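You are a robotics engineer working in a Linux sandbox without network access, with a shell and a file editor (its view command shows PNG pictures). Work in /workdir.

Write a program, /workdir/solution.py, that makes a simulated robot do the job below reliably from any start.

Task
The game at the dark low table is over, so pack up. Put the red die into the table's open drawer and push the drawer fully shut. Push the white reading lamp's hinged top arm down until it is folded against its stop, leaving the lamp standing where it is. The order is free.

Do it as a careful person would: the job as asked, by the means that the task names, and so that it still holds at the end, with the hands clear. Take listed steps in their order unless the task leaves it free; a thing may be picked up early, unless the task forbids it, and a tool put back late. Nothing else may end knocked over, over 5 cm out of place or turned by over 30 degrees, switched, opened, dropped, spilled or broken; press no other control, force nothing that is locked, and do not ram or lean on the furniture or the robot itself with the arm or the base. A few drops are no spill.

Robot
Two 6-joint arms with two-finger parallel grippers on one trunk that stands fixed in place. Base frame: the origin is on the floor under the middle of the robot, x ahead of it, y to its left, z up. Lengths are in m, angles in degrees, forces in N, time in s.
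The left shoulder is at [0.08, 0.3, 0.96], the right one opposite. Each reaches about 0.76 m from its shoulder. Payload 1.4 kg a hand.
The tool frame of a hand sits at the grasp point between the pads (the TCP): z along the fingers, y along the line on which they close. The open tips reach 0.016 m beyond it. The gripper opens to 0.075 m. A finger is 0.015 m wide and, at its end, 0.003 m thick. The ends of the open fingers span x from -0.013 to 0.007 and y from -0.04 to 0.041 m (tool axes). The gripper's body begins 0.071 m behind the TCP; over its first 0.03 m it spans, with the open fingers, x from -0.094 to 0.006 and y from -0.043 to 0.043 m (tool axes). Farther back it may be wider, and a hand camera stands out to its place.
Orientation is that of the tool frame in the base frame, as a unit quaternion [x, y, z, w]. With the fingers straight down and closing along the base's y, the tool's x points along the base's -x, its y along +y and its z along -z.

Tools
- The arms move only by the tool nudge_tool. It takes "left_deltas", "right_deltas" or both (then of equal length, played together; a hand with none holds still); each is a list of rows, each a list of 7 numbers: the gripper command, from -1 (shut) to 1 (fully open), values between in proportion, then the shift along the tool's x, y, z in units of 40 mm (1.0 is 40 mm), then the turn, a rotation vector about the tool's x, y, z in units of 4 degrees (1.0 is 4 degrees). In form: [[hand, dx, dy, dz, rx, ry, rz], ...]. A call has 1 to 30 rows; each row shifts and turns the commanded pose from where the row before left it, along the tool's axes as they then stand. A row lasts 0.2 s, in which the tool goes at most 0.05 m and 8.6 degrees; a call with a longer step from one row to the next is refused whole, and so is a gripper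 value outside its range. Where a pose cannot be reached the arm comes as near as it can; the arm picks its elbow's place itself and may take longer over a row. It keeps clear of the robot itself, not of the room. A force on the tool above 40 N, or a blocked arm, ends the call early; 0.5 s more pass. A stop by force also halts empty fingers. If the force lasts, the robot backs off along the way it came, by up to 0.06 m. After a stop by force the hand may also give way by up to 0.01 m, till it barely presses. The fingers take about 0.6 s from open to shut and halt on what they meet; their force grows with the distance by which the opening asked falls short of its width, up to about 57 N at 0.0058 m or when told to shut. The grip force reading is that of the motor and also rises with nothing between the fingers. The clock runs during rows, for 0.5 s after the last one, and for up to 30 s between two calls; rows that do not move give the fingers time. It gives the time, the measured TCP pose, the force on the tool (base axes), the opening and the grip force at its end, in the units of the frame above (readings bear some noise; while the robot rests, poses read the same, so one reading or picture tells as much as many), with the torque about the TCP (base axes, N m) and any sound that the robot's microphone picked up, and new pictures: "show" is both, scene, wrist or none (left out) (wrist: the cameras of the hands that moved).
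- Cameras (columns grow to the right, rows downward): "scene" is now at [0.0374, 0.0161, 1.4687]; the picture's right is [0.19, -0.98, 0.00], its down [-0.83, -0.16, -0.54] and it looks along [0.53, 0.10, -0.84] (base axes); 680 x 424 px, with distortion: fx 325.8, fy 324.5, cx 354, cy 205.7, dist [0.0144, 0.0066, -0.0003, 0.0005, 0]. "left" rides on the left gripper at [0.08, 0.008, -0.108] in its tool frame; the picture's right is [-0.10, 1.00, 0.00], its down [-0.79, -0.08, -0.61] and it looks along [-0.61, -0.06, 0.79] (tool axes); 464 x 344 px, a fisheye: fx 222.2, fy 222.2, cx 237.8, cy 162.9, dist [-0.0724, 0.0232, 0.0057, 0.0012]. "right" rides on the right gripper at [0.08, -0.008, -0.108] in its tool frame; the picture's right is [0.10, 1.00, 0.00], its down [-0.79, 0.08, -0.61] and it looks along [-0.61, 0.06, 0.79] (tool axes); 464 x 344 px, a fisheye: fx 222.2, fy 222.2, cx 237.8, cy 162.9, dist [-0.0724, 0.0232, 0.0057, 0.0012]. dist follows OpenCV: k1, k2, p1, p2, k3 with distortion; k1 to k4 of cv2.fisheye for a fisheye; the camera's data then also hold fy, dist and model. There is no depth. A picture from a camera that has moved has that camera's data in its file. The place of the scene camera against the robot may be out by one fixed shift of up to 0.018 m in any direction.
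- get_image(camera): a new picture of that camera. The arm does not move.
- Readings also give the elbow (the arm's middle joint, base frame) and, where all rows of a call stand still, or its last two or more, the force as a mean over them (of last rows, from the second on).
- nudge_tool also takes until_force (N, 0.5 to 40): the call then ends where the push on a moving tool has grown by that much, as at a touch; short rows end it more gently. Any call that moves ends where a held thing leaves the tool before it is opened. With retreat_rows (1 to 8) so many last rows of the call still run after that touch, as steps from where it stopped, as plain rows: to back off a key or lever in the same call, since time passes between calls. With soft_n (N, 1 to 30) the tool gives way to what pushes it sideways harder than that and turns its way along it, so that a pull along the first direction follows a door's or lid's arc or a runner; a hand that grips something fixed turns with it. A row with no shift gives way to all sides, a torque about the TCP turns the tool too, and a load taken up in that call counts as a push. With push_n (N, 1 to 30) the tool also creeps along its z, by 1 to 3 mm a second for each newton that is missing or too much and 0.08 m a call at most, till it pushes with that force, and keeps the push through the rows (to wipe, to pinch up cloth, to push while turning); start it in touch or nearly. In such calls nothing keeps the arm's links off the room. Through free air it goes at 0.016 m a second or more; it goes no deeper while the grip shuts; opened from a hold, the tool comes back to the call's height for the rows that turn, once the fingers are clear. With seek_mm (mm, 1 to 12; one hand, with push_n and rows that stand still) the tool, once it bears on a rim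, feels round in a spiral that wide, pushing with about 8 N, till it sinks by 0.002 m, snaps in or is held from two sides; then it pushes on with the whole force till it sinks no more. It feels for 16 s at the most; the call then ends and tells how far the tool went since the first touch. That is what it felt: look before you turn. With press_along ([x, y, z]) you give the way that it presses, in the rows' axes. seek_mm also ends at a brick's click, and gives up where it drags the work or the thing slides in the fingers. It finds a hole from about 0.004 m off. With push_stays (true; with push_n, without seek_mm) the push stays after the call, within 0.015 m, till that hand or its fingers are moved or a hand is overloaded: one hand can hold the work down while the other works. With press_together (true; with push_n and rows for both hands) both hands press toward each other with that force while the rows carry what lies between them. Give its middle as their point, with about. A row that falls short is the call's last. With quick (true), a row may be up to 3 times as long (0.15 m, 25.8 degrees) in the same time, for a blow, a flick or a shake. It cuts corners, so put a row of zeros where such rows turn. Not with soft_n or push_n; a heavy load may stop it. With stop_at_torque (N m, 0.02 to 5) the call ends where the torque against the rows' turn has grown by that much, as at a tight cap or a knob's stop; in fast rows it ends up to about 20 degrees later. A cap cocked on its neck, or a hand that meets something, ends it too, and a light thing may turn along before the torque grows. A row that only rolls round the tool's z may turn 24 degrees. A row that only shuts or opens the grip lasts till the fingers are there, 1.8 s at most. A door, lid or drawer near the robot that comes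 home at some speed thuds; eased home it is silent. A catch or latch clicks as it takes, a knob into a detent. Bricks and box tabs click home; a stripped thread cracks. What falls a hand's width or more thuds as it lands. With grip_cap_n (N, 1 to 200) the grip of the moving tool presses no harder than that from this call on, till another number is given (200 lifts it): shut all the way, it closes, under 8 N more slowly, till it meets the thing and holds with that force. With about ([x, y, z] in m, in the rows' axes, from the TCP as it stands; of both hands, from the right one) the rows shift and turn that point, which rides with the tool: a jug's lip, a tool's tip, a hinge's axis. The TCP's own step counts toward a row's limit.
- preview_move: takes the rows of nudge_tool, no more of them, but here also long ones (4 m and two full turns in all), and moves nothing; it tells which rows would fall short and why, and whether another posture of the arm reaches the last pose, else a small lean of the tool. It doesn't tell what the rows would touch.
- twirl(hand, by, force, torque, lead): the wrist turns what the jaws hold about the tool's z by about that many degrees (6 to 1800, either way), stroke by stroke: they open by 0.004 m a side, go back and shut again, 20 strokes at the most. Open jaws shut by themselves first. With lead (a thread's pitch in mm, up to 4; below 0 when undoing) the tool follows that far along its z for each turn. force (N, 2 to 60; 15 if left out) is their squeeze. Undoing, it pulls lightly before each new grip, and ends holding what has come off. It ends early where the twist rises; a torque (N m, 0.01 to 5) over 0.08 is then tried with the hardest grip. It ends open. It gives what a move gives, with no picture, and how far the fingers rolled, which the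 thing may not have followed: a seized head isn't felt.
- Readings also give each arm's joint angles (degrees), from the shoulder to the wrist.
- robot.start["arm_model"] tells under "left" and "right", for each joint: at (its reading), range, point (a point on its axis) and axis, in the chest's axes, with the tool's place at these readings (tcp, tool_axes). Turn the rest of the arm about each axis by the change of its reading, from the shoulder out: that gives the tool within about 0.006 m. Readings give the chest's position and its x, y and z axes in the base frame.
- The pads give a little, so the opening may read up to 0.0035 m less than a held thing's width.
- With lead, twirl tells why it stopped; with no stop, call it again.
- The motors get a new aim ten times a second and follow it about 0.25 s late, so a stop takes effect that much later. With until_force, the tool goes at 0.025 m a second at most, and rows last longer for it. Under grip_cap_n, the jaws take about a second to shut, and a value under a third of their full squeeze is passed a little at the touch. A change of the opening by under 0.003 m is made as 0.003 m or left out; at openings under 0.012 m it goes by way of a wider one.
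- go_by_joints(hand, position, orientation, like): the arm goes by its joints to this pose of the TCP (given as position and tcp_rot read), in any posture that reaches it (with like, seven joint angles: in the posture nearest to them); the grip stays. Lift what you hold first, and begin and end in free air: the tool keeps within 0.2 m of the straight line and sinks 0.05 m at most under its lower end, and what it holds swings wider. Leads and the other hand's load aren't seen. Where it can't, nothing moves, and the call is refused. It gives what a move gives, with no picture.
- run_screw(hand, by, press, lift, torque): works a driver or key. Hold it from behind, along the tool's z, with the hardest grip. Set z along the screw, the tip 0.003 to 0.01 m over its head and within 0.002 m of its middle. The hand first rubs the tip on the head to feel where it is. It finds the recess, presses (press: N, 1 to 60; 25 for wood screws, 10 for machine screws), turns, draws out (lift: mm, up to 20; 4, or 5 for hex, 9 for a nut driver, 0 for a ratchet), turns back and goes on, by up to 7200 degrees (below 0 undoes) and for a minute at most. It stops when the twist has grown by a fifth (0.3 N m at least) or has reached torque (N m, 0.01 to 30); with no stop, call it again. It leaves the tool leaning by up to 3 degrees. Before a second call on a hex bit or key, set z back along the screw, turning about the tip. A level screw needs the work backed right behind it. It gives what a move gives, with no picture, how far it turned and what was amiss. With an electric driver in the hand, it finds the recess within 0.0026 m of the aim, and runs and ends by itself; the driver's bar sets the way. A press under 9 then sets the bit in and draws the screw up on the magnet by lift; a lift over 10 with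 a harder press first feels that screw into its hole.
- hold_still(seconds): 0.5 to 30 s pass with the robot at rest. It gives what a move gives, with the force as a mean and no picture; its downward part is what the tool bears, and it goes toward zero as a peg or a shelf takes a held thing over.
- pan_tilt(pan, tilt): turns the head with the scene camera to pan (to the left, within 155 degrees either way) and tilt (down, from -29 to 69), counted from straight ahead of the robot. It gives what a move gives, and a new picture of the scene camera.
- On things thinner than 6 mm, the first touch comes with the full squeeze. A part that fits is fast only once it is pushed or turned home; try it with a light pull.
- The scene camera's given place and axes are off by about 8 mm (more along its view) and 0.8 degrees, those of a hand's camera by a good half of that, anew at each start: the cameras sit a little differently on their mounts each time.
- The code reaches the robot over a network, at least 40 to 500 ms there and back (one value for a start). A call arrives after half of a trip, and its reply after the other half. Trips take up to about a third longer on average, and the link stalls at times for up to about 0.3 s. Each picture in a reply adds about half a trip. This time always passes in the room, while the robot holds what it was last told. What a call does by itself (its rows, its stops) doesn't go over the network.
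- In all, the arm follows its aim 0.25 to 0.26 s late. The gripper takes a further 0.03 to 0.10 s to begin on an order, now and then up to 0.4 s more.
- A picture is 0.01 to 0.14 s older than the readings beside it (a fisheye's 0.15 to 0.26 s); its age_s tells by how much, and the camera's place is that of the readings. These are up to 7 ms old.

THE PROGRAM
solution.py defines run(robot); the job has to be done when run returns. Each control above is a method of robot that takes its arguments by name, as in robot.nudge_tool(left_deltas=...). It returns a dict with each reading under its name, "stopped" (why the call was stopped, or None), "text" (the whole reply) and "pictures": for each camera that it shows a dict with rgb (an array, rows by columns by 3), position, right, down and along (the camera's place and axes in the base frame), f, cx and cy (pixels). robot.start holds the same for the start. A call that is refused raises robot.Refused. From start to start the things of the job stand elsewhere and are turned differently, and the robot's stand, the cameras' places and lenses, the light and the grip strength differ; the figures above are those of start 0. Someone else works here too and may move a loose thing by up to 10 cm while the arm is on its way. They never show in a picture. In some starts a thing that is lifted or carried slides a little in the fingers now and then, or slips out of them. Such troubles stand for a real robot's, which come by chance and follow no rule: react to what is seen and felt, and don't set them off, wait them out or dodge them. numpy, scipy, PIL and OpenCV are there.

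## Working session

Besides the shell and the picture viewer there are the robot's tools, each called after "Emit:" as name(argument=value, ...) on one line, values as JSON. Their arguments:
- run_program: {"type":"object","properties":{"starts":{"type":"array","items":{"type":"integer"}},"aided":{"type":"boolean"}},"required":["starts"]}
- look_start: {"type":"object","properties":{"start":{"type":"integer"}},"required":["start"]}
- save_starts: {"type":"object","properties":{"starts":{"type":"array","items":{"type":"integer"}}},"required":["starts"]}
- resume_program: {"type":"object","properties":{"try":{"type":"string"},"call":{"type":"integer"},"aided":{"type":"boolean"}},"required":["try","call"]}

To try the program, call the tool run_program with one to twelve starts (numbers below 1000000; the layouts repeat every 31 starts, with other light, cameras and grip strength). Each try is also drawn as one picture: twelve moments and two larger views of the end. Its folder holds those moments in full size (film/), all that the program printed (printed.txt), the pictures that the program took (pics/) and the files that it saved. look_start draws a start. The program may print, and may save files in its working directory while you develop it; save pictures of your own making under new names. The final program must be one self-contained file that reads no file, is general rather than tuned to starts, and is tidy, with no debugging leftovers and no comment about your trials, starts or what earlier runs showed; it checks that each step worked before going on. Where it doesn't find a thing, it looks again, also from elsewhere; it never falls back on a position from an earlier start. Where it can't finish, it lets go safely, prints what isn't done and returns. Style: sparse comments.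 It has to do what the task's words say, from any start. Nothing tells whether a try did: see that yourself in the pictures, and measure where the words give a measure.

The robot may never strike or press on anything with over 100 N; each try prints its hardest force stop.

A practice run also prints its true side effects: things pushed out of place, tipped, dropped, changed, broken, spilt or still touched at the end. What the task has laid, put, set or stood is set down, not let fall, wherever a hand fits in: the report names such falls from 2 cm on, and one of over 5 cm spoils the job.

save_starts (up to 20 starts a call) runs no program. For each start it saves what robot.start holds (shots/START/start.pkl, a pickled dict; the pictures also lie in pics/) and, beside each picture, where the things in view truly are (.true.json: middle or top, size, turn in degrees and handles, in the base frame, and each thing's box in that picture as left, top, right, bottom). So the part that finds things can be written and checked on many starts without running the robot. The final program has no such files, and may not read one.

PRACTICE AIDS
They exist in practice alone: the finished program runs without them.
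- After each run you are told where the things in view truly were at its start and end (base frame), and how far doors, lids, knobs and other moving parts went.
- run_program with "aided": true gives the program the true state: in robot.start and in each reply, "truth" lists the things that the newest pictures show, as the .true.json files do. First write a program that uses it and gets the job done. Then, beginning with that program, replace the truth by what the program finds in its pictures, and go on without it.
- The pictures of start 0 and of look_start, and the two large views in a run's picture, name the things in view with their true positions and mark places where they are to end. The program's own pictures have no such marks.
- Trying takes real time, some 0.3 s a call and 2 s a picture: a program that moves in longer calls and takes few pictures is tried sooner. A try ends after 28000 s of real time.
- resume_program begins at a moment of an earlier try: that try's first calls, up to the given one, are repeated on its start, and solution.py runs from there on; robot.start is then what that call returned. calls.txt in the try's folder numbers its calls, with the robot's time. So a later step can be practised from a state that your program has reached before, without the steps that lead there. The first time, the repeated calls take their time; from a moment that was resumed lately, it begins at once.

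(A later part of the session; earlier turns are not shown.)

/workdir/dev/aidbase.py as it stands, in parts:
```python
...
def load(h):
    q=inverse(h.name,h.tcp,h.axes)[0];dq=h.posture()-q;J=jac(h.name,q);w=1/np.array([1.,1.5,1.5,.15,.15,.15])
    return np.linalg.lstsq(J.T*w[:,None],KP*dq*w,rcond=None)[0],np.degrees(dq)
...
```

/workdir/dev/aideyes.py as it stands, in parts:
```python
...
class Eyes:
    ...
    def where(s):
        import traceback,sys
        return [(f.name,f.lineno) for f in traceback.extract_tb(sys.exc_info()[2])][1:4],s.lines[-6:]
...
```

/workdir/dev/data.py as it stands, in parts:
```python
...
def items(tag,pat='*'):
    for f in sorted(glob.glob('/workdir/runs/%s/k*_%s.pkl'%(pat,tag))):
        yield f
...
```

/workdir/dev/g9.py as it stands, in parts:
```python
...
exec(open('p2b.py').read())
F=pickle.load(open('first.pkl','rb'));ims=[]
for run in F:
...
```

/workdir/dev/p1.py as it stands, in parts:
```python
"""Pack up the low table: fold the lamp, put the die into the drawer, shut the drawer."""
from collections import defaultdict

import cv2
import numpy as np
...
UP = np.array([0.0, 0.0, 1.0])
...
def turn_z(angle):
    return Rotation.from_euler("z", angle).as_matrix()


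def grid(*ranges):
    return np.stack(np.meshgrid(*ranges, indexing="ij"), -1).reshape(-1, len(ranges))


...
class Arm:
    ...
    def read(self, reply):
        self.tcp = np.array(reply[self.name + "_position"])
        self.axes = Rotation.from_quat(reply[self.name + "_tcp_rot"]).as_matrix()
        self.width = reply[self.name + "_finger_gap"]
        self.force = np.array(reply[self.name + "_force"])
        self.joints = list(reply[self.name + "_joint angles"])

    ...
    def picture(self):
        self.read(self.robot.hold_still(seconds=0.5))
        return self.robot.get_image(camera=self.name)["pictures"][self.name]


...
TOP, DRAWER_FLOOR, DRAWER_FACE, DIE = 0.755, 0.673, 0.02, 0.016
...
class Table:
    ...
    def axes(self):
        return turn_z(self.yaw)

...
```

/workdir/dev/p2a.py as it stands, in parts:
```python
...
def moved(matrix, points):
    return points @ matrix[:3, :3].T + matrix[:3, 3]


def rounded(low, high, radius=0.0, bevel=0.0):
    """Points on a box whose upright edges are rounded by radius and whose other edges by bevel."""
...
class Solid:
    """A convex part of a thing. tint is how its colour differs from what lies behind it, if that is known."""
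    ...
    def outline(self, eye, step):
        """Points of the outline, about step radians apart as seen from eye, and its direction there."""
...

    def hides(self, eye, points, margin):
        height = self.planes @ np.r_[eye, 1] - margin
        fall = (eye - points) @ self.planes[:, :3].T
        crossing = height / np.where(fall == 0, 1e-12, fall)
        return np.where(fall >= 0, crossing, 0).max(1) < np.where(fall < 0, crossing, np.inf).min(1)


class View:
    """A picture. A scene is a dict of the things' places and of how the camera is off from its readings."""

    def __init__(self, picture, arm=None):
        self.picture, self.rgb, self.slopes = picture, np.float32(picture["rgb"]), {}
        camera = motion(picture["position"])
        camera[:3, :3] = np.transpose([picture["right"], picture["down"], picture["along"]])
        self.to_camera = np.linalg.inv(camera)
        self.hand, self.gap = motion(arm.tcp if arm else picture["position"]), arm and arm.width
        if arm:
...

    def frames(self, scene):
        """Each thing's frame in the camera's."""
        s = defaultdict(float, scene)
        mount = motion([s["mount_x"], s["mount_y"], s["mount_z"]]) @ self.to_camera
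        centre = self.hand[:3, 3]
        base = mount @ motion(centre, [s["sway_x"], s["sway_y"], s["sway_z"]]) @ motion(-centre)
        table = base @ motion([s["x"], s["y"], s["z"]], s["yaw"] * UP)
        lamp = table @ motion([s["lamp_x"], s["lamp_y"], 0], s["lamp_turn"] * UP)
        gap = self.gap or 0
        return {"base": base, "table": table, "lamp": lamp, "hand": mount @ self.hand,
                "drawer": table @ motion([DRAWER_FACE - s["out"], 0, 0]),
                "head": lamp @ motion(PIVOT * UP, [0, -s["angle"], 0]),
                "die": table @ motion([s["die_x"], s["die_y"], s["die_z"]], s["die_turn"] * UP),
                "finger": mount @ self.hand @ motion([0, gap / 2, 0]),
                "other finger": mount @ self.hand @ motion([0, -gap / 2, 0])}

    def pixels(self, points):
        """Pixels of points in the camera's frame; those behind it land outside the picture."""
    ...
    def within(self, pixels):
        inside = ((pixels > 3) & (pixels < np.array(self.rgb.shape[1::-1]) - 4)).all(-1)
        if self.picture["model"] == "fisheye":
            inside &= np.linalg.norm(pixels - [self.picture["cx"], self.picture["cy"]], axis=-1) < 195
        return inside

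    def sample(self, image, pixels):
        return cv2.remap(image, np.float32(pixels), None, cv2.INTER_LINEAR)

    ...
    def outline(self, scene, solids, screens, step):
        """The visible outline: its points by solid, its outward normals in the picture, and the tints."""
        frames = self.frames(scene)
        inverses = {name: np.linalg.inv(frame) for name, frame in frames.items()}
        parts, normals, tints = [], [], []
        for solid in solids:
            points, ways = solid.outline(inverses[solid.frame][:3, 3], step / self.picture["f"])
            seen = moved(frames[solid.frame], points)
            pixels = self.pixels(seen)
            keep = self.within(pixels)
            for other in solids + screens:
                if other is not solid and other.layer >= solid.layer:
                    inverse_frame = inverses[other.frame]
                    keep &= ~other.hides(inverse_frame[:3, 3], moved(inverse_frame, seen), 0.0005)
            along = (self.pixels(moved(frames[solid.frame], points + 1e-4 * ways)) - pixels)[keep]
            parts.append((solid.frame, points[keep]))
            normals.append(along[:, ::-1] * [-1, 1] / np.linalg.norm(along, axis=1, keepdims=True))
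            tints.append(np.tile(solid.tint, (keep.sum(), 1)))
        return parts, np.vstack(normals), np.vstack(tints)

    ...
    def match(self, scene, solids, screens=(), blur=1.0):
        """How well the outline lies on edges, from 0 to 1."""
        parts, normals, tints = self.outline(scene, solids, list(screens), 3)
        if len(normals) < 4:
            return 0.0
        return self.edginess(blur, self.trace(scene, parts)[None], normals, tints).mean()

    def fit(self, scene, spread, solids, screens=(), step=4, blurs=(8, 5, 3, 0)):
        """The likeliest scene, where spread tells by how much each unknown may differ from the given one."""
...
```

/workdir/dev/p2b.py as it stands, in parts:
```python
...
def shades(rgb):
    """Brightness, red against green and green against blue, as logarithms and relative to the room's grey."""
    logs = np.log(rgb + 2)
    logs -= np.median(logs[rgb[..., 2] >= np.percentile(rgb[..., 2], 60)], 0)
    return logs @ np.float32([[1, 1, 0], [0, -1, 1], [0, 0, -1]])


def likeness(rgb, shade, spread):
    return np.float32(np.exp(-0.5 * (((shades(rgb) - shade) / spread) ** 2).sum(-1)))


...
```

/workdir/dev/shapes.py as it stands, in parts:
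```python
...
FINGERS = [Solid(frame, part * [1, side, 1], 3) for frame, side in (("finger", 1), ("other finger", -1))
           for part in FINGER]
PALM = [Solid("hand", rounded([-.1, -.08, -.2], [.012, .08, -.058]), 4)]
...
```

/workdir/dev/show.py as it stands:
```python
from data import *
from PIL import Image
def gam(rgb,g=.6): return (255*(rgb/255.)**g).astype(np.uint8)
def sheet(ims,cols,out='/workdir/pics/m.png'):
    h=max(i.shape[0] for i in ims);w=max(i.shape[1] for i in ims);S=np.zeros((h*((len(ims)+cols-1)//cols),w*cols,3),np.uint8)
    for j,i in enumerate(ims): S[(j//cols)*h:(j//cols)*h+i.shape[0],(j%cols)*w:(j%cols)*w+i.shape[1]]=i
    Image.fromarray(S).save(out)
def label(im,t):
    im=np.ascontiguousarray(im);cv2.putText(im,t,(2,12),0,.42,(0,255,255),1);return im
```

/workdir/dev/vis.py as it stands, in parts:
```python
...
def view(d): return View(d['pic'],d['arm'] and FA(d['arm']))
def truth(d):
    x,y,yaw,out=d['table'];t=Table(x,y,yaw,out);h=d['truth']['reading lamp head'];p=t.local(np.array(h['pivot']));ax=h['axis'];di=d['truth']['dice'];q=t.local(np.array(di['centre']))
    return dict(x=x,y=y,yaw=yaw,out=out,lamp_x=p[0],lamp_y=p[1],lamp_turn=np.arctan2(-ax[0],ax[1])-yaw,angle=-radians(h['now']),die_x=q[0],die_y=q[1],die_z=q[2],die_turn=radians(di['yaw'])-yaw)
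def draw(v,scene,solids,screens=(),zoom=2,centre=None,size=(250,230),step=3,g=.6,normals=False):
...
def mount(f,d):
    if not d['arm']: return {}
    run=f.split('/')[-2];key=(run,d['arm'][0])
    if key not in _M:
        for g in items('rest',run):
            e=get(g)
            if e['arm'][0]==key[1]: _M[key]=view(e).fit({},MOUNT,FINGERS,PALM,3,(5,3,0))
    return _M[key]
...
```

View /workdir/pics/m.png

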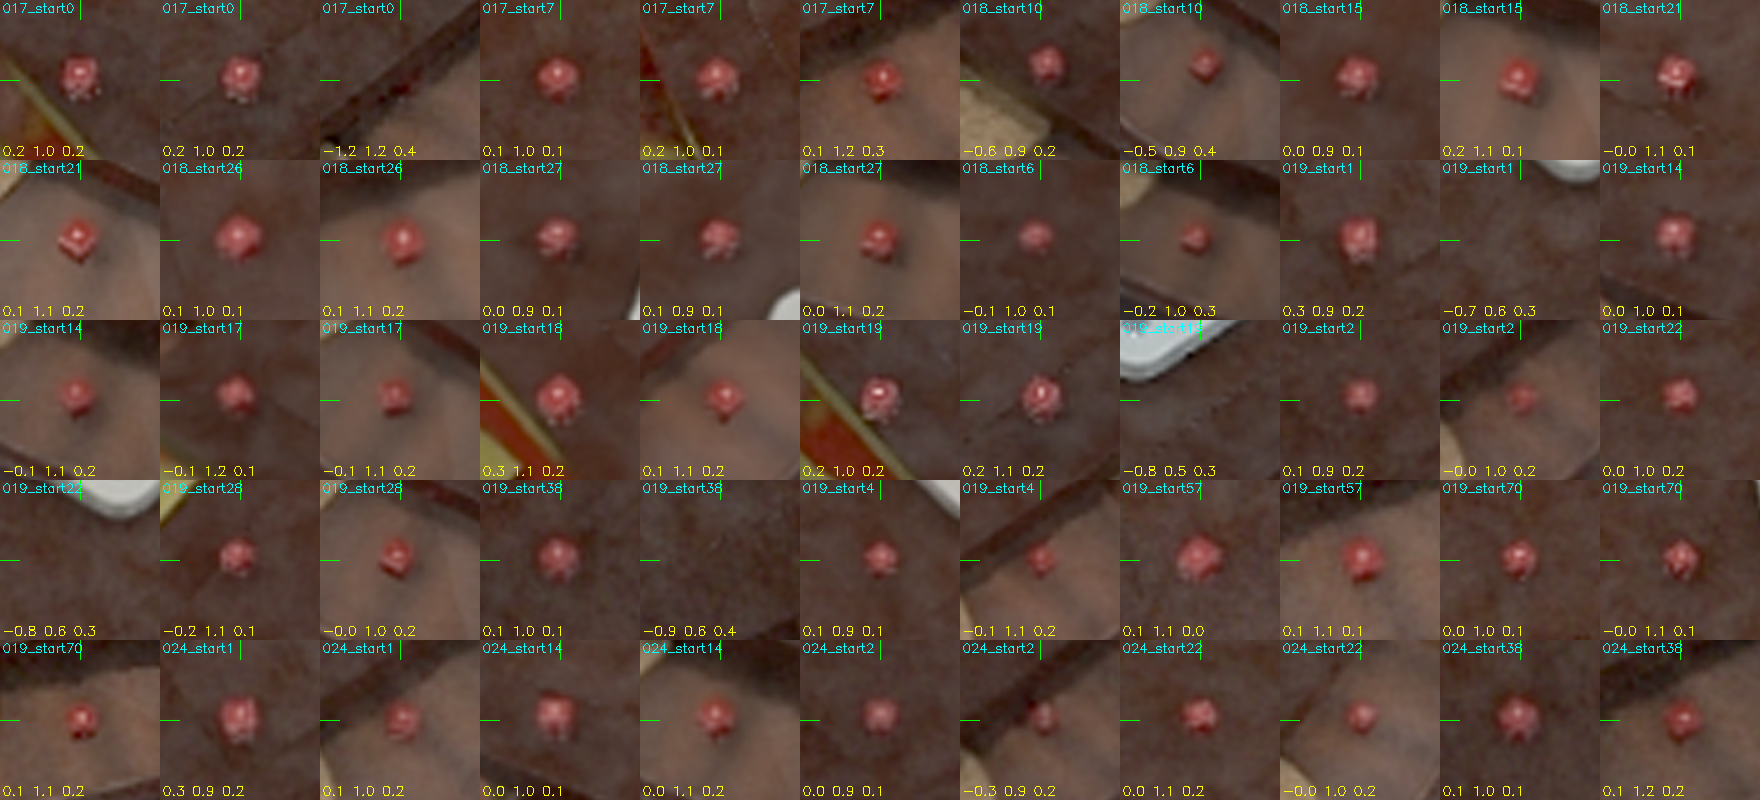

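```bash
cd /workdir/dev && cat > g10.py <<'E'
from vis import *
import pickle
exec(open('p2b.py').read())
F=pickle.load(open('first.pkl','rb'));ims=[]
for run in F:
    if run[:3]=='017': continue
    for f in (sorted(list(items('wdie',run))+list(items('wdieR',run)))[-3:])[::2]:
        d=get(f);v=view(d);T=truth(d);s={**T,**mount(f,d)}
        c=v.pixels(v.frames(s)['die'][:3,3]);sh=shades(v.rgb)
        u=v.sample(cv2.GaussianBlur(sh,(0,0),2),c[None,None])[0,0]
        M=np.array([[2,0,100-c[0]*2],[0,2,100-c[1]*2]],float)
        im=cv2.warpAffine(gam(v.picture['rgb']),M,(200,200),flags=cv2.INTER_CUBIC)[::-1,::-1].copy();im[100,:20]=im[:20,100]=(0,255,0)
        cv2.putText(im,'%.1f %.1f %.1f t%.0f'%(*u,np.degrees(np.arccos(-d['arm'][2][2,2]))),(2,195),0,.45,(255,255,0));ims.append(label(im,run))
print(len(ims));sheet(ims,10)
E
python3 g10.py
```

```text
46
```

View /workdir/pics/m.png

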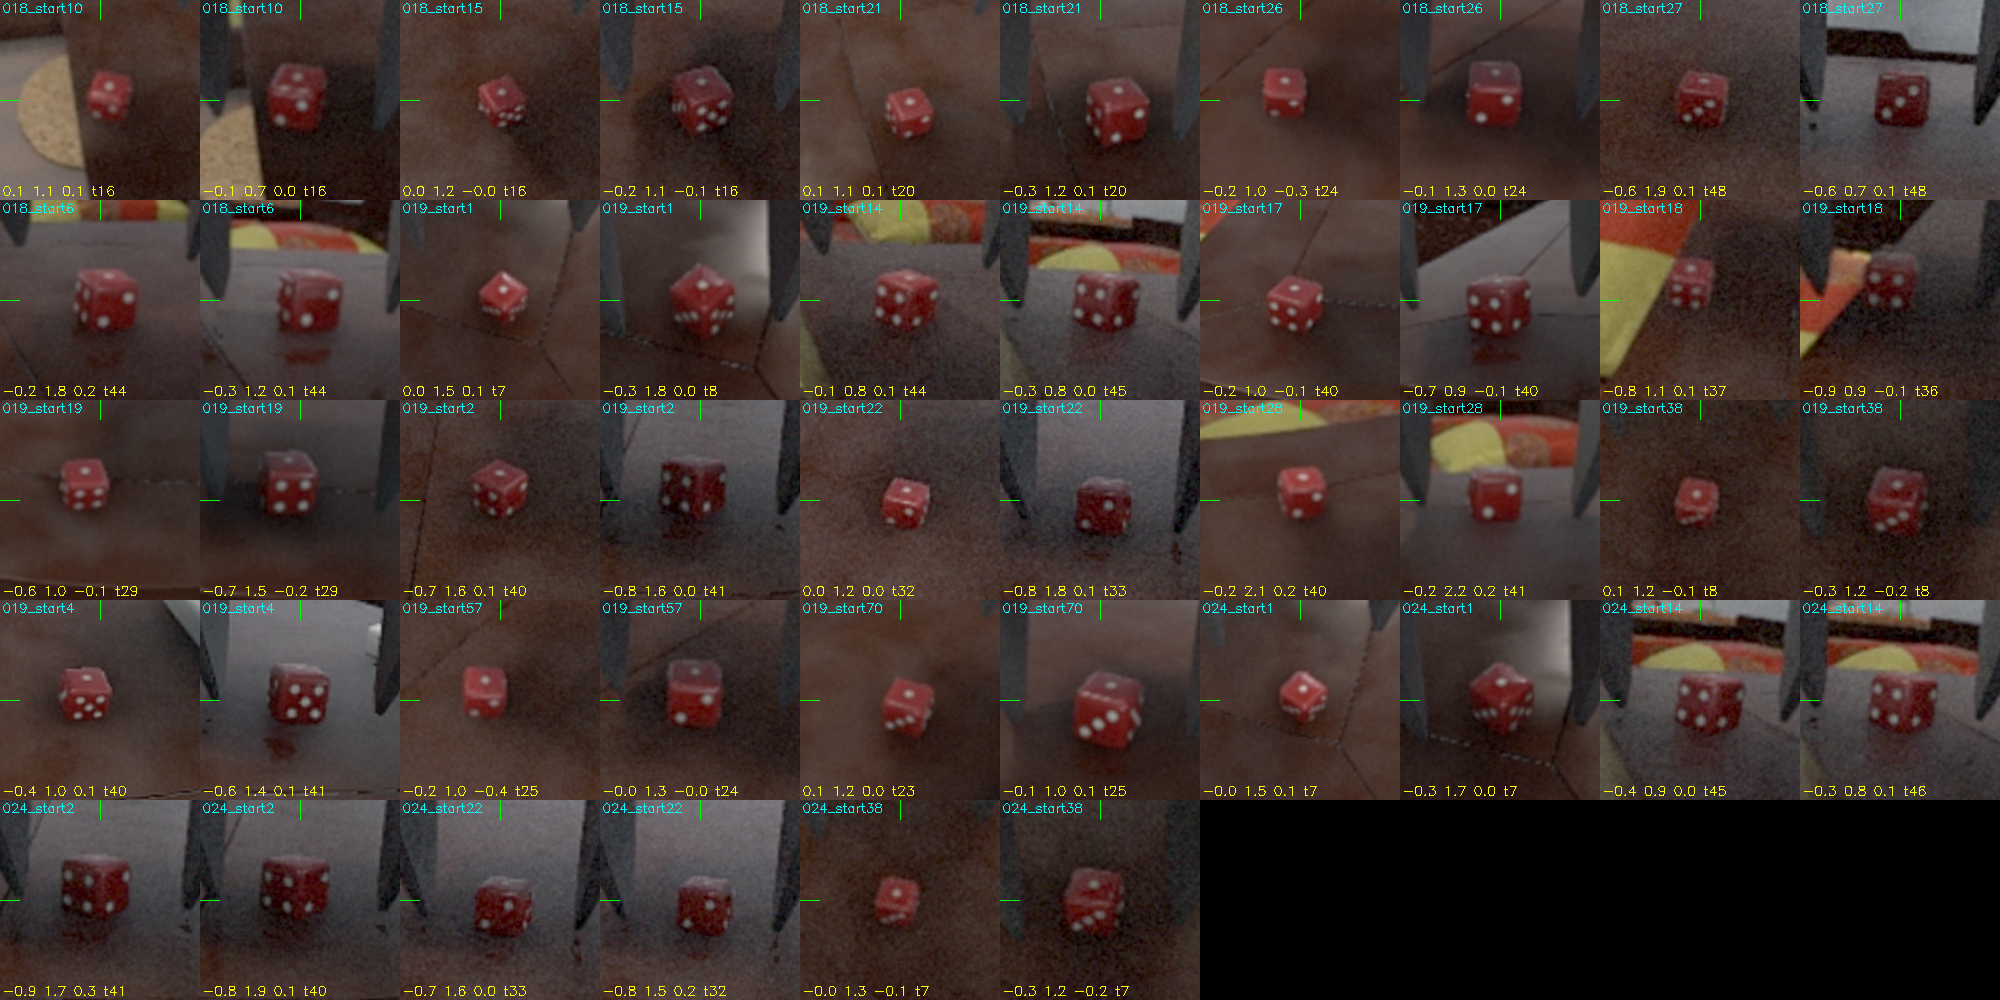

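```bash
cd /workdir/dev && cat >> p2b.py <<'E'


def crimson(view):
    """The view with only the die's red in it; the cushions' and the wood's reds are more orange."""
    _, red, yellow = np.moveaxis(shades(cv2.GaussianBlur(view.rgb, (0, 0), 0.7) + 4), -1, 0)
    image = cv2.morphologyEx(np.clip(red - 1.5 * np.maximum(yellow, 0), 0, 1), cv2.MORPH_CLOSE, np.ones((5, 5)))
    return view.repainted(np.dstack([100 * image] * 3))


def find_die(view, scene, spots, screens):
    """Of these spots in the table's frame, the one with a red patch of the die's size on it."""
    frames = view.frames(scene)
    seen = moved(frames["table"], spots)
    pixels, size = view.pixels(seen)[:, None], view.picture["f"] * DIE / np.linalg.norm(seen, axis=1)
    ring = size[:, None, None] * turn_z(radians(np.arange(0, 360, 45)))[:, :2, 0]
    redness = np.ascontiguousarray(crimson(view).rgb[..., 0])
    score = view.sample(redness, pixels + 0.25 * ring).mean(1) - view.sample(redness, pixels + 1.2 * ring).mean(1)
    score *= view.within(pixels[:, 0]) & ~view.hidden(frames, seen, screens)
    return spots[score.argmax()], score
E
python3 - <<'E'
s=open('p2a.py').read()
s=s.replace('''            keep = self.within(pixels)
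            for other in solids + screens:
                if other is not solid and other.layer >= solid.layer:
                    inverse_frame = inverses[other.frame]
                    keep &= ~other.hides(inverse_frame[:3, 3], moved(inverse_frame, seen), 0.0005)
''','''            others = [other for other in solids + screens if other is not solid and other.layer >= solid.layer]
            keep = self.within(pixels) & ~hidden(frames, seen, others)
''')
s=s.replace('''        inverses = {name: np.linalg.inv(frame) for name, frame in frames.items()}
''','')
s=s.replace("solid.outline(inverses[solid.frame][:3, 3], step","solid.outline(np.linalg.inv(frames[solid.frame])[:3, 3], step")
s=s.replace('''class View:
''','''def hidden(frames, points, screens):
    """Which of these points in the camera's frame lie behind one of the solids."""
    covered = np.zeros(len(points), bool)
    for solid in screens:
        back = np.linalg.inv(frames[solid.frame])
        covered |= solid.hides(back[:3, 3], moved(back, points), 0.0005)
    return covered


class View:
''')
s=s.replace('''    def frames(self, scene):''','''    def repainted(self, rgb):
        other = copy(self)
        other.rgb, other.slopes = rgb, {}
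        return other

    def frames(self, scene):''')
open('p2a.py','w').write(s)
s=open('p2b.py').read().replace("view.hidden(","hidden(");open('p2b.py','w').write(s)
s=open('p1.py').read().replace("from collections import defaultdict\n","from collections import defaultdict\nfrom copy import copy\n");open('p1.py','w').write(s)
E
cat > g11.py <<'E'
from vis import *
import pickle
exec(open('p2b.py').read())
F=pickle.load(open('first.pkl','rb'));ims=[]
SP=np.vstack([grid(np.arange(0,.5,.004),np.arange(-.232,.235,.004),[TOP+DIE/2]),grid(np.arange(-.086,.15,.004),np.arange(-.128,.13,.004),[DRAWER_FLOOR+DIE/2])])
for run in F:
    row=[]
    for f in list(items('die',run)):
        d=get(f);v=view(d);T=truth(d);s={**F[run],'angle':T['angle']};t=np.array([T['die_'+k] for k in 'xyz'])
        p,sc=find_die(v,s,SP,TABLE+LAMP+DRAWER[:1]);far=np.linalg.norm((SP-p)[:,:2],axis=1)>.03
        row.append('%s %2.0f/%2.0f'%(((p-t)*1000).round().astype(int),sc.max(),sc[far].max()))
    print(run.ljust(12),' | '.join(row))
E
python3 g11.py
```

```text
017_start0   [ 199 -449    0] 29/23 | [ 331 -363    0] 26/24 | [-6  3  0] 45/32
017_start7   [  88 -371    0] 23/22 | [-214 -215  -82] 29/25 | [ 0 -3  0] 75/41
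018_start10  [286 228   0] 26/21 | [11  0  0] 62/25
018_start15  [220 170   0] 26/22 | [1 0 0] 77/28
018_start21  [239 135   0] 26/23 | [3 1 0] 72/26
018_start26  [ 215 -378    0] 29/25 | [-2 -1  0] 77/31
018_start27  [205 216   0] 25/24 | [113 224   0] 25/24 | [2 0 0] 73/27
018_start6   [184 148   0] 21/17 | [-1  3  0] 56/20
019_start1   [ 307 -395    0] 29/28 | [ 148 -192   82] 29/27
019_start14  [234 109   0] 26/20 | [ 1 -1  0] 76/27
019_start17  [253  66   0] 24/21 | [1 2 0] 69/23
019_start18  [ 138 -453    0] 23/21 | [-2  0  0] 69/22
019_start19  [ 221 -455    0] 25/24 | [ 217 -362    0] 27/21 | [ 272 -118   82] 26/25
019_start2   [ 273 -382    0] 30/21 | [-2 -2  0] 59/30
019_start22  [ -90 -313    0] 18/15 | [ 182 -185   82] 25/24
019_start28  [172  68   0] 24/16 | [1 1 0] 66/24
019_start38  [-150 -251  -82] 30/21 | [  48 -189   82] 22/22
019_start4   [ 284 -255    0] 27/23 | [-2  0  0] 60/30
019_start57  [-147  -26  -82] 40/26 | [-3 -1  0] 81/39
019_start70  [ 101 -326    0] 25/24 | [-111  -29  -82] 30/20 | [-2 -2  0] 70/24
024_start1   [ 307 -395    0] 28/27 | [0 0 0] 62/33
024_start14  [ -4   1 -82] 27/26 | [1 3 0] 68/30
024_start2   [ 269 -382    0] 33/20 | [10 -4  0] 44/34
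024_start22  [   6 -313    0] 16/15 | [0 1 0] 54/21
024_start38  [-150 -143  -82] 24/22 | [-2  1  0] 76/25
```

```bash
cd /workdir/dev && python3 - <<'E'
s=open('p2b.py').read()
s=s.replace("view.sample(redness, pixels + 1.2 * ring).mean(1)","view.sample(redness, pixels + 1.3 * ring).max(1)")
s=s.replace("~hidden(frames, seen, screens)","~hidden(frames, seen, screens, 1)")
open('p2b.py','w').write(s)
s=open('p2a.py').read()
s=s.replace('''    def hides(self, eye, points, margin):
        height = self.planes @ np.r_[eye, 1] - margin''','''    def hides(self, eye, points, depth):
        height = self.planes @ np.r_[eye, 1] - 0.0005''')
s=s.replace("np.where(fall < 0, crossing, np.inf).min(1)","np.where(fall < 0, crossing, depth).min(1)")
s=s.replace('''def hidden(frames, points, screens):
    """Which of these points in the camera's frame lie behind one of the solids."""''','''def hidden(frames, points, screens, depth=np.inf):
    """Which sight lines to these points in the camera's frame meet a solid within depth times their length."""''')
s=s.replace("moved(back, points), 0.0005)","moved(back, points), depth)")
open('p2a.py','w').write(s)
E
python3 g11.py; cat > g12.py <<'E'
from vis import *
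exec(open('p2b.py').read())
ims=[]
for tag,run,k in [('die','019_start57',0),('die','024_start2',-1),('wdieR','019_start18',-1),('wdieR','019_start22',-1),('wdie','019_start38',0),('wdieR','018_start6',-1)]:
    v=view(get(list(items(tag,run))[k]));o=110 if tag=='die' else 0
    ims+=[gam(v.picture['rgb'])[:344,o:o+464],(crimson(v).rgb*2.5).astype(np.uint8)[:344,o:o+464]]
sheet(ims,4)
E
python3 g12.py
```

```text
017_start0   [ 7 -1  0] 54/19 | [ 3 -3  0] 59/19 | [-6 -1  0] 36/25
017_start7   [4 1 0] 57/12 | [4 1 0] 44/17 | [-4  1  0] 65/17
018_start10  [14  0  0] 52/ 8 | [11  0  0] 60/14
018_start15  [4 2 0] 60/11 | [1 0 0] 76/15
018_start21  [-1 -1  0] 65/14 | [3 1 0] 71/13
018_start26  [-5 -2  0] 69/11 | [-2 -1  0] 71/15
018_start27  [1 0 0] 54/ 9 | [5 0 0] 55/11 | [2 0 0] 72/ 9
018_start6   [0 0 0] 48/ 4 | [3 3 0] 52/ 7
019_start1   [ 7 -3  0] 53/20 | [ 264 -192   82] 10/10
019_start14  [2 1 0] 48/ 9 | [ 1 -1  0] 72/11
019_start17  [1 2 0] 58/ 7 | [-3  2  0] 67/ 8
019_start18  [ 2 -1  0] 69/ 4 | [-2  0  0] 69/ 5
019_start19  [1 1 0] 52/15 | [ 1 -2  0] 59/ 8 | [ 268 -118   82] 13/ 6
019_start2   [1 2 0] 41/24 | [-2 -2  0] 49/16
019_start22  [ 2 -1  0] 54/ 8 | [-26  39  82]  7/ 6
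019_start28  [0 0 0] 57/14 | [1 1 0] 65/ 9
019_start38  [4 1 0] 55/17 | [352 255  82] 13/10
019_start4   [4 1 0] 52/18 | [2 0 0] 50/20
019_start57  [ 3 -2  0] 61/22 | [-3 -1  0] 74/30
019_start70  [-3  2  0] 56/21 | [-1  3  0] 53/19 | [-2 -2  0] 68/15
024_start1   [ 7 -3  0] 54/21 | [0 0 0] 54/20
024_start14  [-2  1  0] 51/ 6 | [-3 -1  0] 66/19
024_start2   [5 2 0] 35/25 | [10 -4  0] 29/19
024_start22  [-2 -1  0] 56/ 8 | [ 0 -3  0] 49/10
024_start38  [0 1 0] 57/21 | [-2  1  0] 66/ 7
```

View /workdir/pics/m.png

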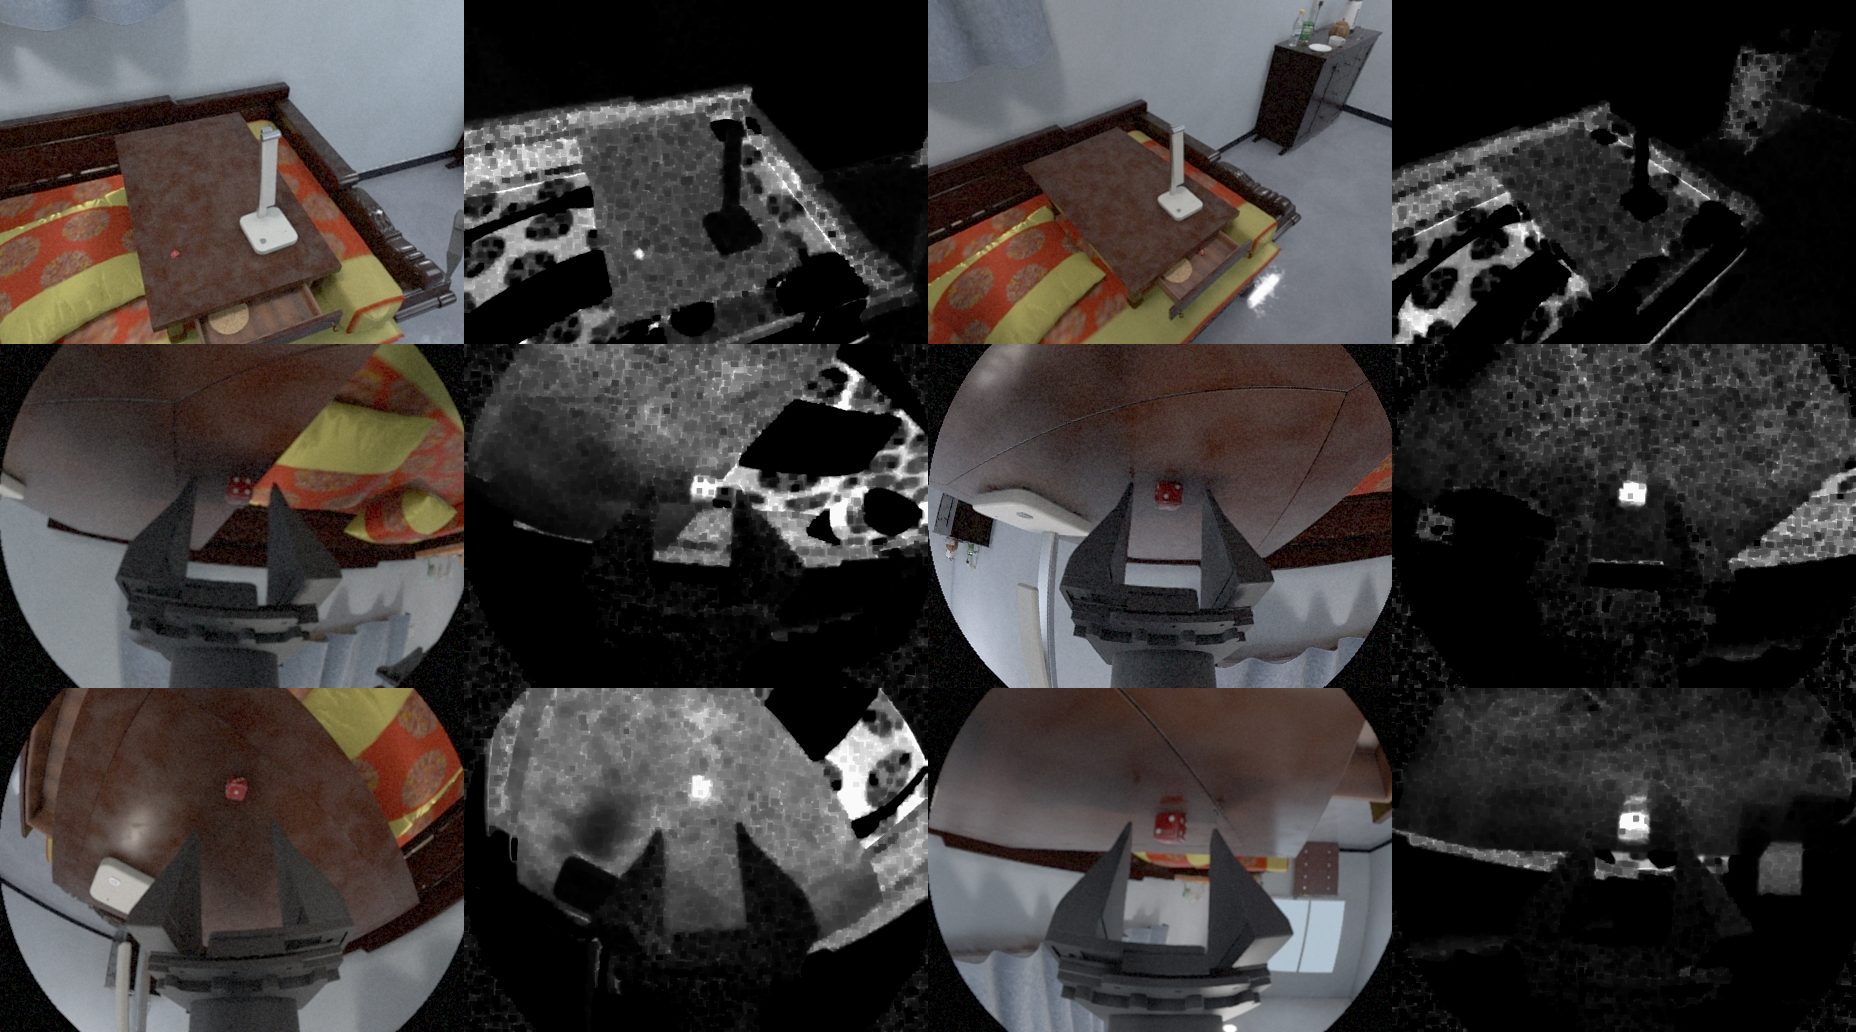

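```bash
cd /workdir/dev && python3 - <<'E'
s=open('p2b.py').read()
s=s[:s.index("def crimson(view):")]+'''def find_die(view, image, scene, spots):
    """How much brighter image is in a patch of the die's size at each spot than around it."""
    frames = view.frames(scene)
    seen = moved(frames["table"], spots)
    pixels, size = view.pixels(seen)[:, None], view.picture["f"] * DIE / np.linalg.norm(seen, axis=1)
    ring = size[:, None, None] * turn_z(radians(np.arange(0, 360, 30)))[:, :2, 0]
    score = view.sample(image, pixels + 0.25 * ring).mean(1) - np.percentile(view.sample(image, pixels + 1.2 * ring), 70, 1)
    return score * (view.within(pixels[:, 0]) & ~hidden(frames, seen, TABLE + LAMP + DRAWER[:1], 1))


def redness(view):
    soft = cv2.GaussianBlur(view.rgb, (0, 0), 0.7)
    return cv2.morphologyEx((soft[..., 0] - soft[..., 1]) / (soft[..., 0] + 25), cv2.MORPH_CLOSE, np.ones((7, 7)))
'''
open('p2b.py','w').write(s)
s=open('g11.py').read().replace("p,sc=find_die(v,s,SP,TABLE+LAMP+DRAWER[:1]);","sc=100*find_die(v,likeness(cv2.GaussianBlur(v.rgb,(0,0),1.2),(0,1.05,.15),(.35,.25,.15)),s,SP);p=SP[sc.argmax()];")
open('g11.py','w').write(s)
E
python3 g11.py; sed -i 's/(crimson(v).rgb\*2.5)/np.dstack([np.clip(redness(v)*350,0,255)]*3)/' g12.py; python3 g12.py
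```

```text
017_start0   [ 7 -5  0] 80/14 | [-1 -3  0] 78/16 | [  12 -177   82] 15/15
017_start7   [0 1 0] 83/ 5 | [4 5 0] 78/ 6 | [ 0 -3  0] 77/ 4
018_start10  [14  4  0] 89/12 | [11  4  0] 81/ 9
018_start15  [8 2 0] 77/16 | [1 0 0] 80/17
018_start21  [7 3 0] 74/15 | [-1  1  0] 86/14
018_start26  [3 2 0] 84/20 | [-2 -1  0] 89/22
018_start27  [5 0 0] 74/12 | [5 4 0] 83/15 | [2 0 0] 86/13
018_start6   [4 4 0] 79/12 | [3 7 0] 67/14
019_start1   [ 7 -3  0] 80/17 | [ 164 -192   82] 18/12
019_start14  [2 1 0] 74/20 | [1 3 0] 86/18
019_start17  [5 6 0] 91/14 | [1 6 0] 87/14
019_start18  [-2 -1  0] 81/13 | [-2 -4  0] 73/12
019_start19  [1 1 0] 73/20 | [ 5 -2  0] 81/20 | [ -32 -118   82] 20/18
019_start2   [ 5 -2  0] 69/18 | [-2 -2  0] 79/22
019_start22  [ 2 -1  0] 85/19 | [ -94 -181   82] 21/21
019_start28  [4 4 0] 85/11 | [1 5 0] 88/11
019_start38  [0 1 0] 85/ 6 | [  12 -189   82]  5/ 3
019_start4   [4 1 0] 82/17 | [-2  0  0] 74/14
019_start57  [3 2 0] 74/24 | [ 1 -1  0] 85/23
019_start70  [1 2 0] 83/15 | [ 3 -1  0] 89/13 | [ 2 -2  0] 85/12
024_start1   [ 7 -3  0] 80/18 | [0 0 0] 82/17
024_start14  [2 1 0] 74/21 | [1 3 0] 81/19
024_start2   [ 5 -2  0] 62/17 | [ 2 -4  0] 39/20
024_start22  [ 2 -1  0] 87/20 | [ 0 -3  0] 66/17
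024_start38  [4 1 0] 84/ 5 | [-2 -3  0] 81/ 4
```

View /workdir/pics/m.png

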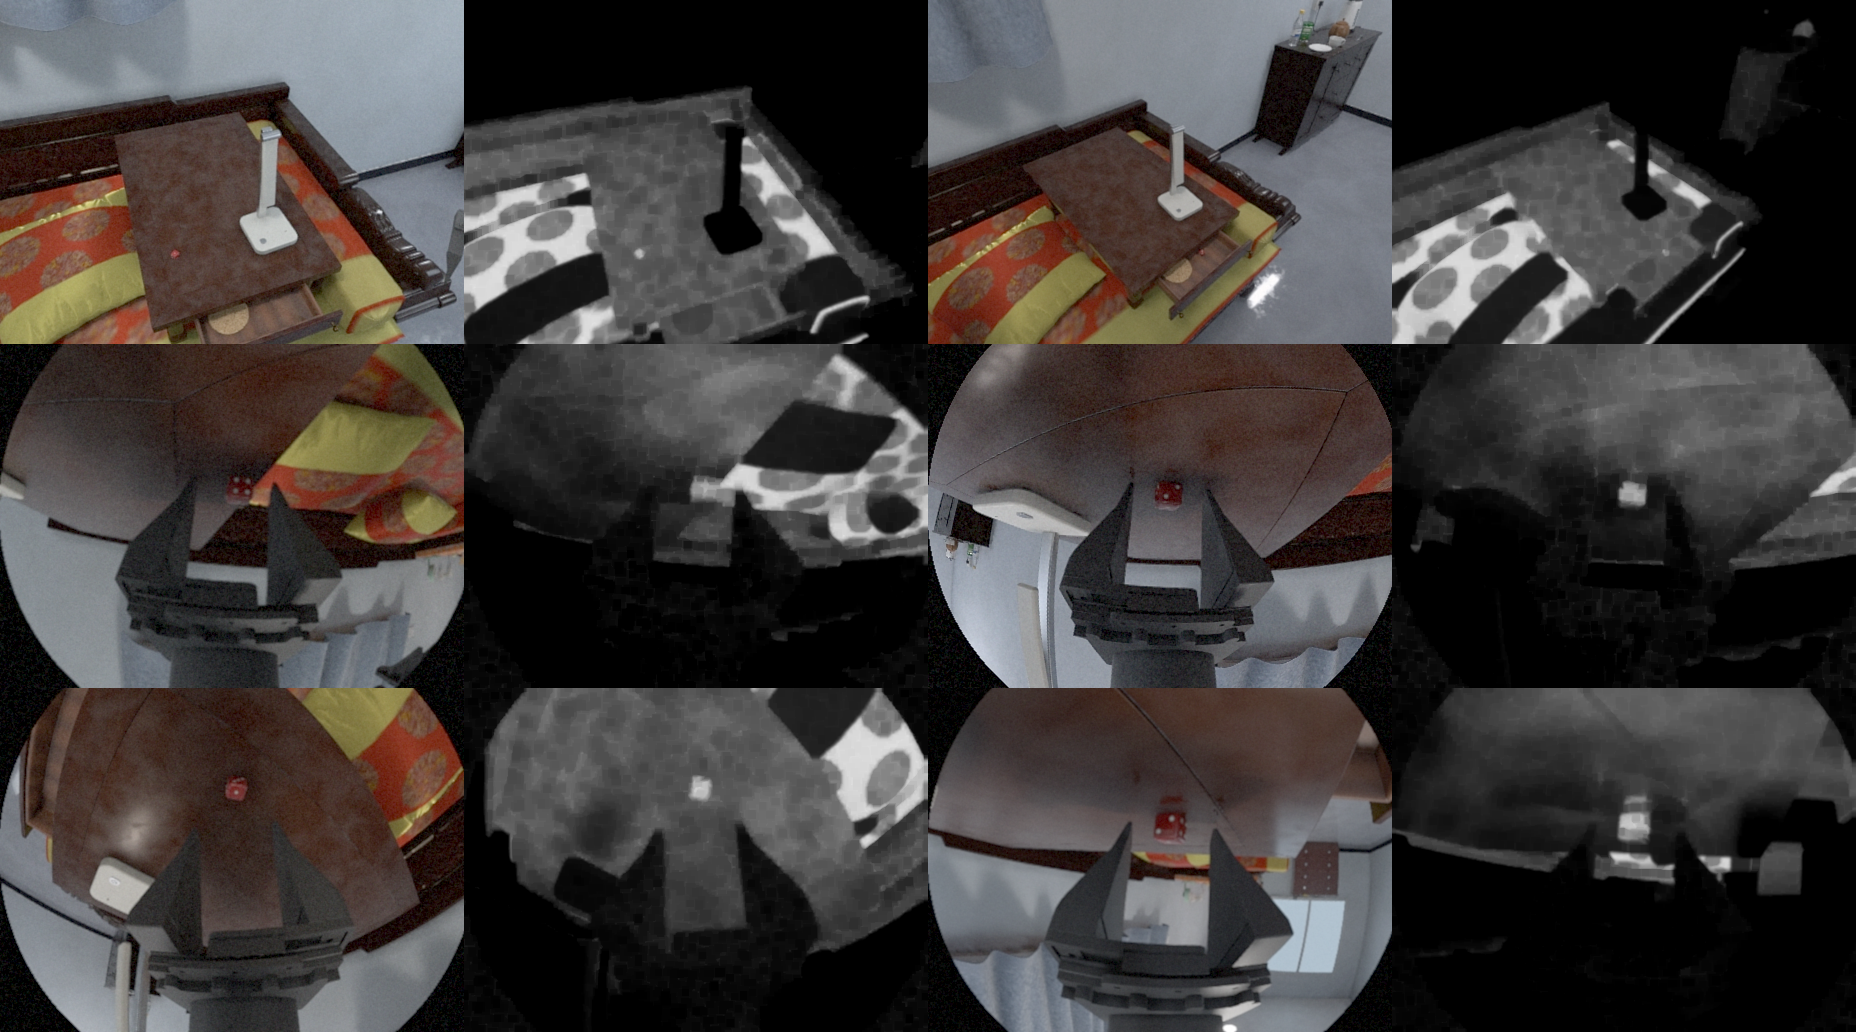

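```bash
cd /workdir/dev && cat > g13.py <<'E'
from vis import *
import pickle,sys
cv2.setNumThreads(1)
exec(open('p2b.py').read())
F=pickle.load(open('first.pkl','rb'));ims=[];HAND=FINGERS+PALM
CUBE=[Solid('die',rounded([-DIE/2]*3,[DIE/2]*3,.002,.002),2,(.8,-.42,-.42))]
E=[]
for run in F:
    if run[:3]=='017': continue
    row=[]
    for f in (sorted(list(items('wdie',run))+list(items('wdieR',run)))[-3:]):
        d=get(f);v=view(d);T=truth(d);s={**T,**mount(f,d)};t=np.array([T['die_'+k] for k in 'xyz']);_,tcp,axes,_=d['arm'];rest='R' in f[-6:]
        if rest: s['z']=(tcp+axes@[.005,0,.0154])[2]-TOP
        SP=t+grid(*[np.arange(-.05,.05,.003)]*2,[-.006,0,.006])
        sc=find_die(v,likeness(cv2.GaussianBlur(v.rgb,(0,0),2.5),(-.3,1.25,.05),(.5,.35,.2)),s,SP)*np.exp(-.5*(((SP-t)/[.06,.06,.02])**2).sum(1));p=SP[sc.argmax()]
        px=v.pixels(moved(v.frames(s)['table'],SP));far=np.linalg.norm(px-px[sc.argmax()],axis=1)>25
        fits=[v.fit({**s,'die_x':p[0],'die_y':p[1],'die_turn':a},dict(die_x=.012,die_y=.012,die_z=.002 if rest else .005,die_turn=.25),CUBE,HAND,2,(3,2)) for a in (0,.52,1.05)]
        g=max(fits,key=lambda g:v.match(g,CUBE,HAND));q=np.array([g['die_'+k] for k in 'xyz'])
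        e=turn_z(T['yaw'])@(q-t)+g.get('z',0)*UP;h=axes[:,1]*[1,1,0];h/=np.linalg.norm(h);e=np.array([e@np.cross(h,UP),e@h,e[2]])*1000
        row.append('%2.0f/%2.0f %-13s %.2f'%(100*sc.max(),100*sc[far].max(),e.round().astype(int),v.match(g,CUBE,HAND)))
        ims.append(label(draw(v,g,CUBE,HAND,zoom=2.5,size=(60,60)),run[4:]))
    print(run.ljust(12),'%2.0f'%np.degrees(np.arccos(-axes[2,2])),' | '.join(row))
sheet(ims,12)
E
time python3 g13.py
```

```text
018_start10  16 69/ 1 [ 1 -4  1]    0.41 | 77/ 4 [ 4  0 -2]    0.36 | 68/ 4 [0 1 1]       0.32
018_start15  16 63/ 2 [-2 -1  0]    0.26 | 67/ 3 [-1 -1 -1]    0.19 | 59/ 4 [-7 -2  9]    0.14
018_start21  20 70/ 1 [-6 -5 -2]    0.33 | 76/ 6 [-1 -6 -4]    0.30 | 71/12 [-2 -6 -3]    0.25
018_start26  24 18/ 9 [2 7 1]       0.35 | 41/ 4 [ 3  5 -1]    0.31 | 46/ 3 [-2  1  4]    0.25
018_start27  48 67/ 2 [ 3 -1 -1]    0.31 | 43/ 5 [19  1 -5]    0.24 | 40/ 1 [-2 -1  1]    0.15
018_start6   44 60/15 [ 3 -2 -1]    0.28 | 57/12 [-21  -4   8] 0.12 | 56/10 [-13  -4   5] 0.15
019_start1    8 75/ 0 [ 1 -2 -1]    0.26 | 78/ 1 [ 1 -2 -2]    0.23 | 68/ 3 [-1 -2  0]    0.26
019_start14  45 73/12 [-1 -2  0]    0.26 | 63/11 [-7 -2  1]    0.11 | 57/12 [-9 -2  2]    0.11
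019_start17  40 69/ 9 [-2  2 -1]    0.21 | 49/32 [-3  0 -2]    0.20 | 31/24 [-20   2   7] 0.10
019_start18  36 56/ 8 [10  5  1]    0.19 | 50/11 [ 7 35  1]    0.25 | 39/23 [-17  27   6] 0.21
019_start19  29 57/ 4 [8 7 0]       0.28 | 20/ 8 [6 5 2]       0.19 | 16/ 6 [-1  3  6]    0.17
019_start2   41 75/ 3 [5 0 1]       0.23 | 61/ 9 [3 2 3]       0.22 | 46/ 4 [-3  2  5]    0.13
019_start22  33 69/ 1 [ 1 -2 -3]    0.29 | 59/ 2 [ 3 -2 -3]    0.26 | 48/ 1 [ 1 -2 -2]    0.21
019_start28  41 60/ 3 [ 6 -1 -1]    0.34 | 64/14 [7 2 0]       0.30 | 63/12 [1 2 3]       0.21
019_start38   8 48/ 4 [-2  2 -1]    0.30 | 17/ 4 [ 0  2 -1]    0.29 | 25/ 4 [ 0  1 -1]    0.27
019_start4   41 75/ 1 [0 6 1]       0.23 | 61/ 1 [ 9  3 -2]    0.22 | 48/ 1 [-2  1  4]    0.15
019_start57  24 12/10 [3 6 1]       0.36 | 37/ 9 [2 4 0]       0.32 | 49/ 9 [-8  1  9]    0.22
019_start70  25 69/17 [-2 -3 -2]    0.37 | 69/ 7 [ 1 -2 -4]    0.34 | 67/12 [ 0 -2 -3]    0.29
024_start1    7 74/ 1 [ 2 -3 -1]    0.26 | 79/ 1 [ 1 -2 -1]    0.22 | 60/ 8 [ 0 -1  0]    0.24
024_start14  46 67/12 [-6 -3  1]    0.12 | 68/12 [-21  -3   2] 0.13 | 63/12 [-6 -1  1]    0.13
024_start2   40 57/ 4 [-2  1  5]    0.14 | 57/12 [1 1 4]       0.18 | 56/ 6 [-2  2  5]    0.16
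024_start22  32 52/ 4 [-1 -2 -1]    0.22 | 41/ 1 [ 1 -2 -1]    0.19 | 41/ 1 [ 1 -2 -1]    0.20
024_start38   7 50/ 4 [-1  1  0]    0.32 | 20/ 3 [ 0  2 -2]    0.27 | 24/ 3 [ 0  2 -1]    0.29
real	0m24.220s
user	0m37.251s
sys	0m0.711s
```

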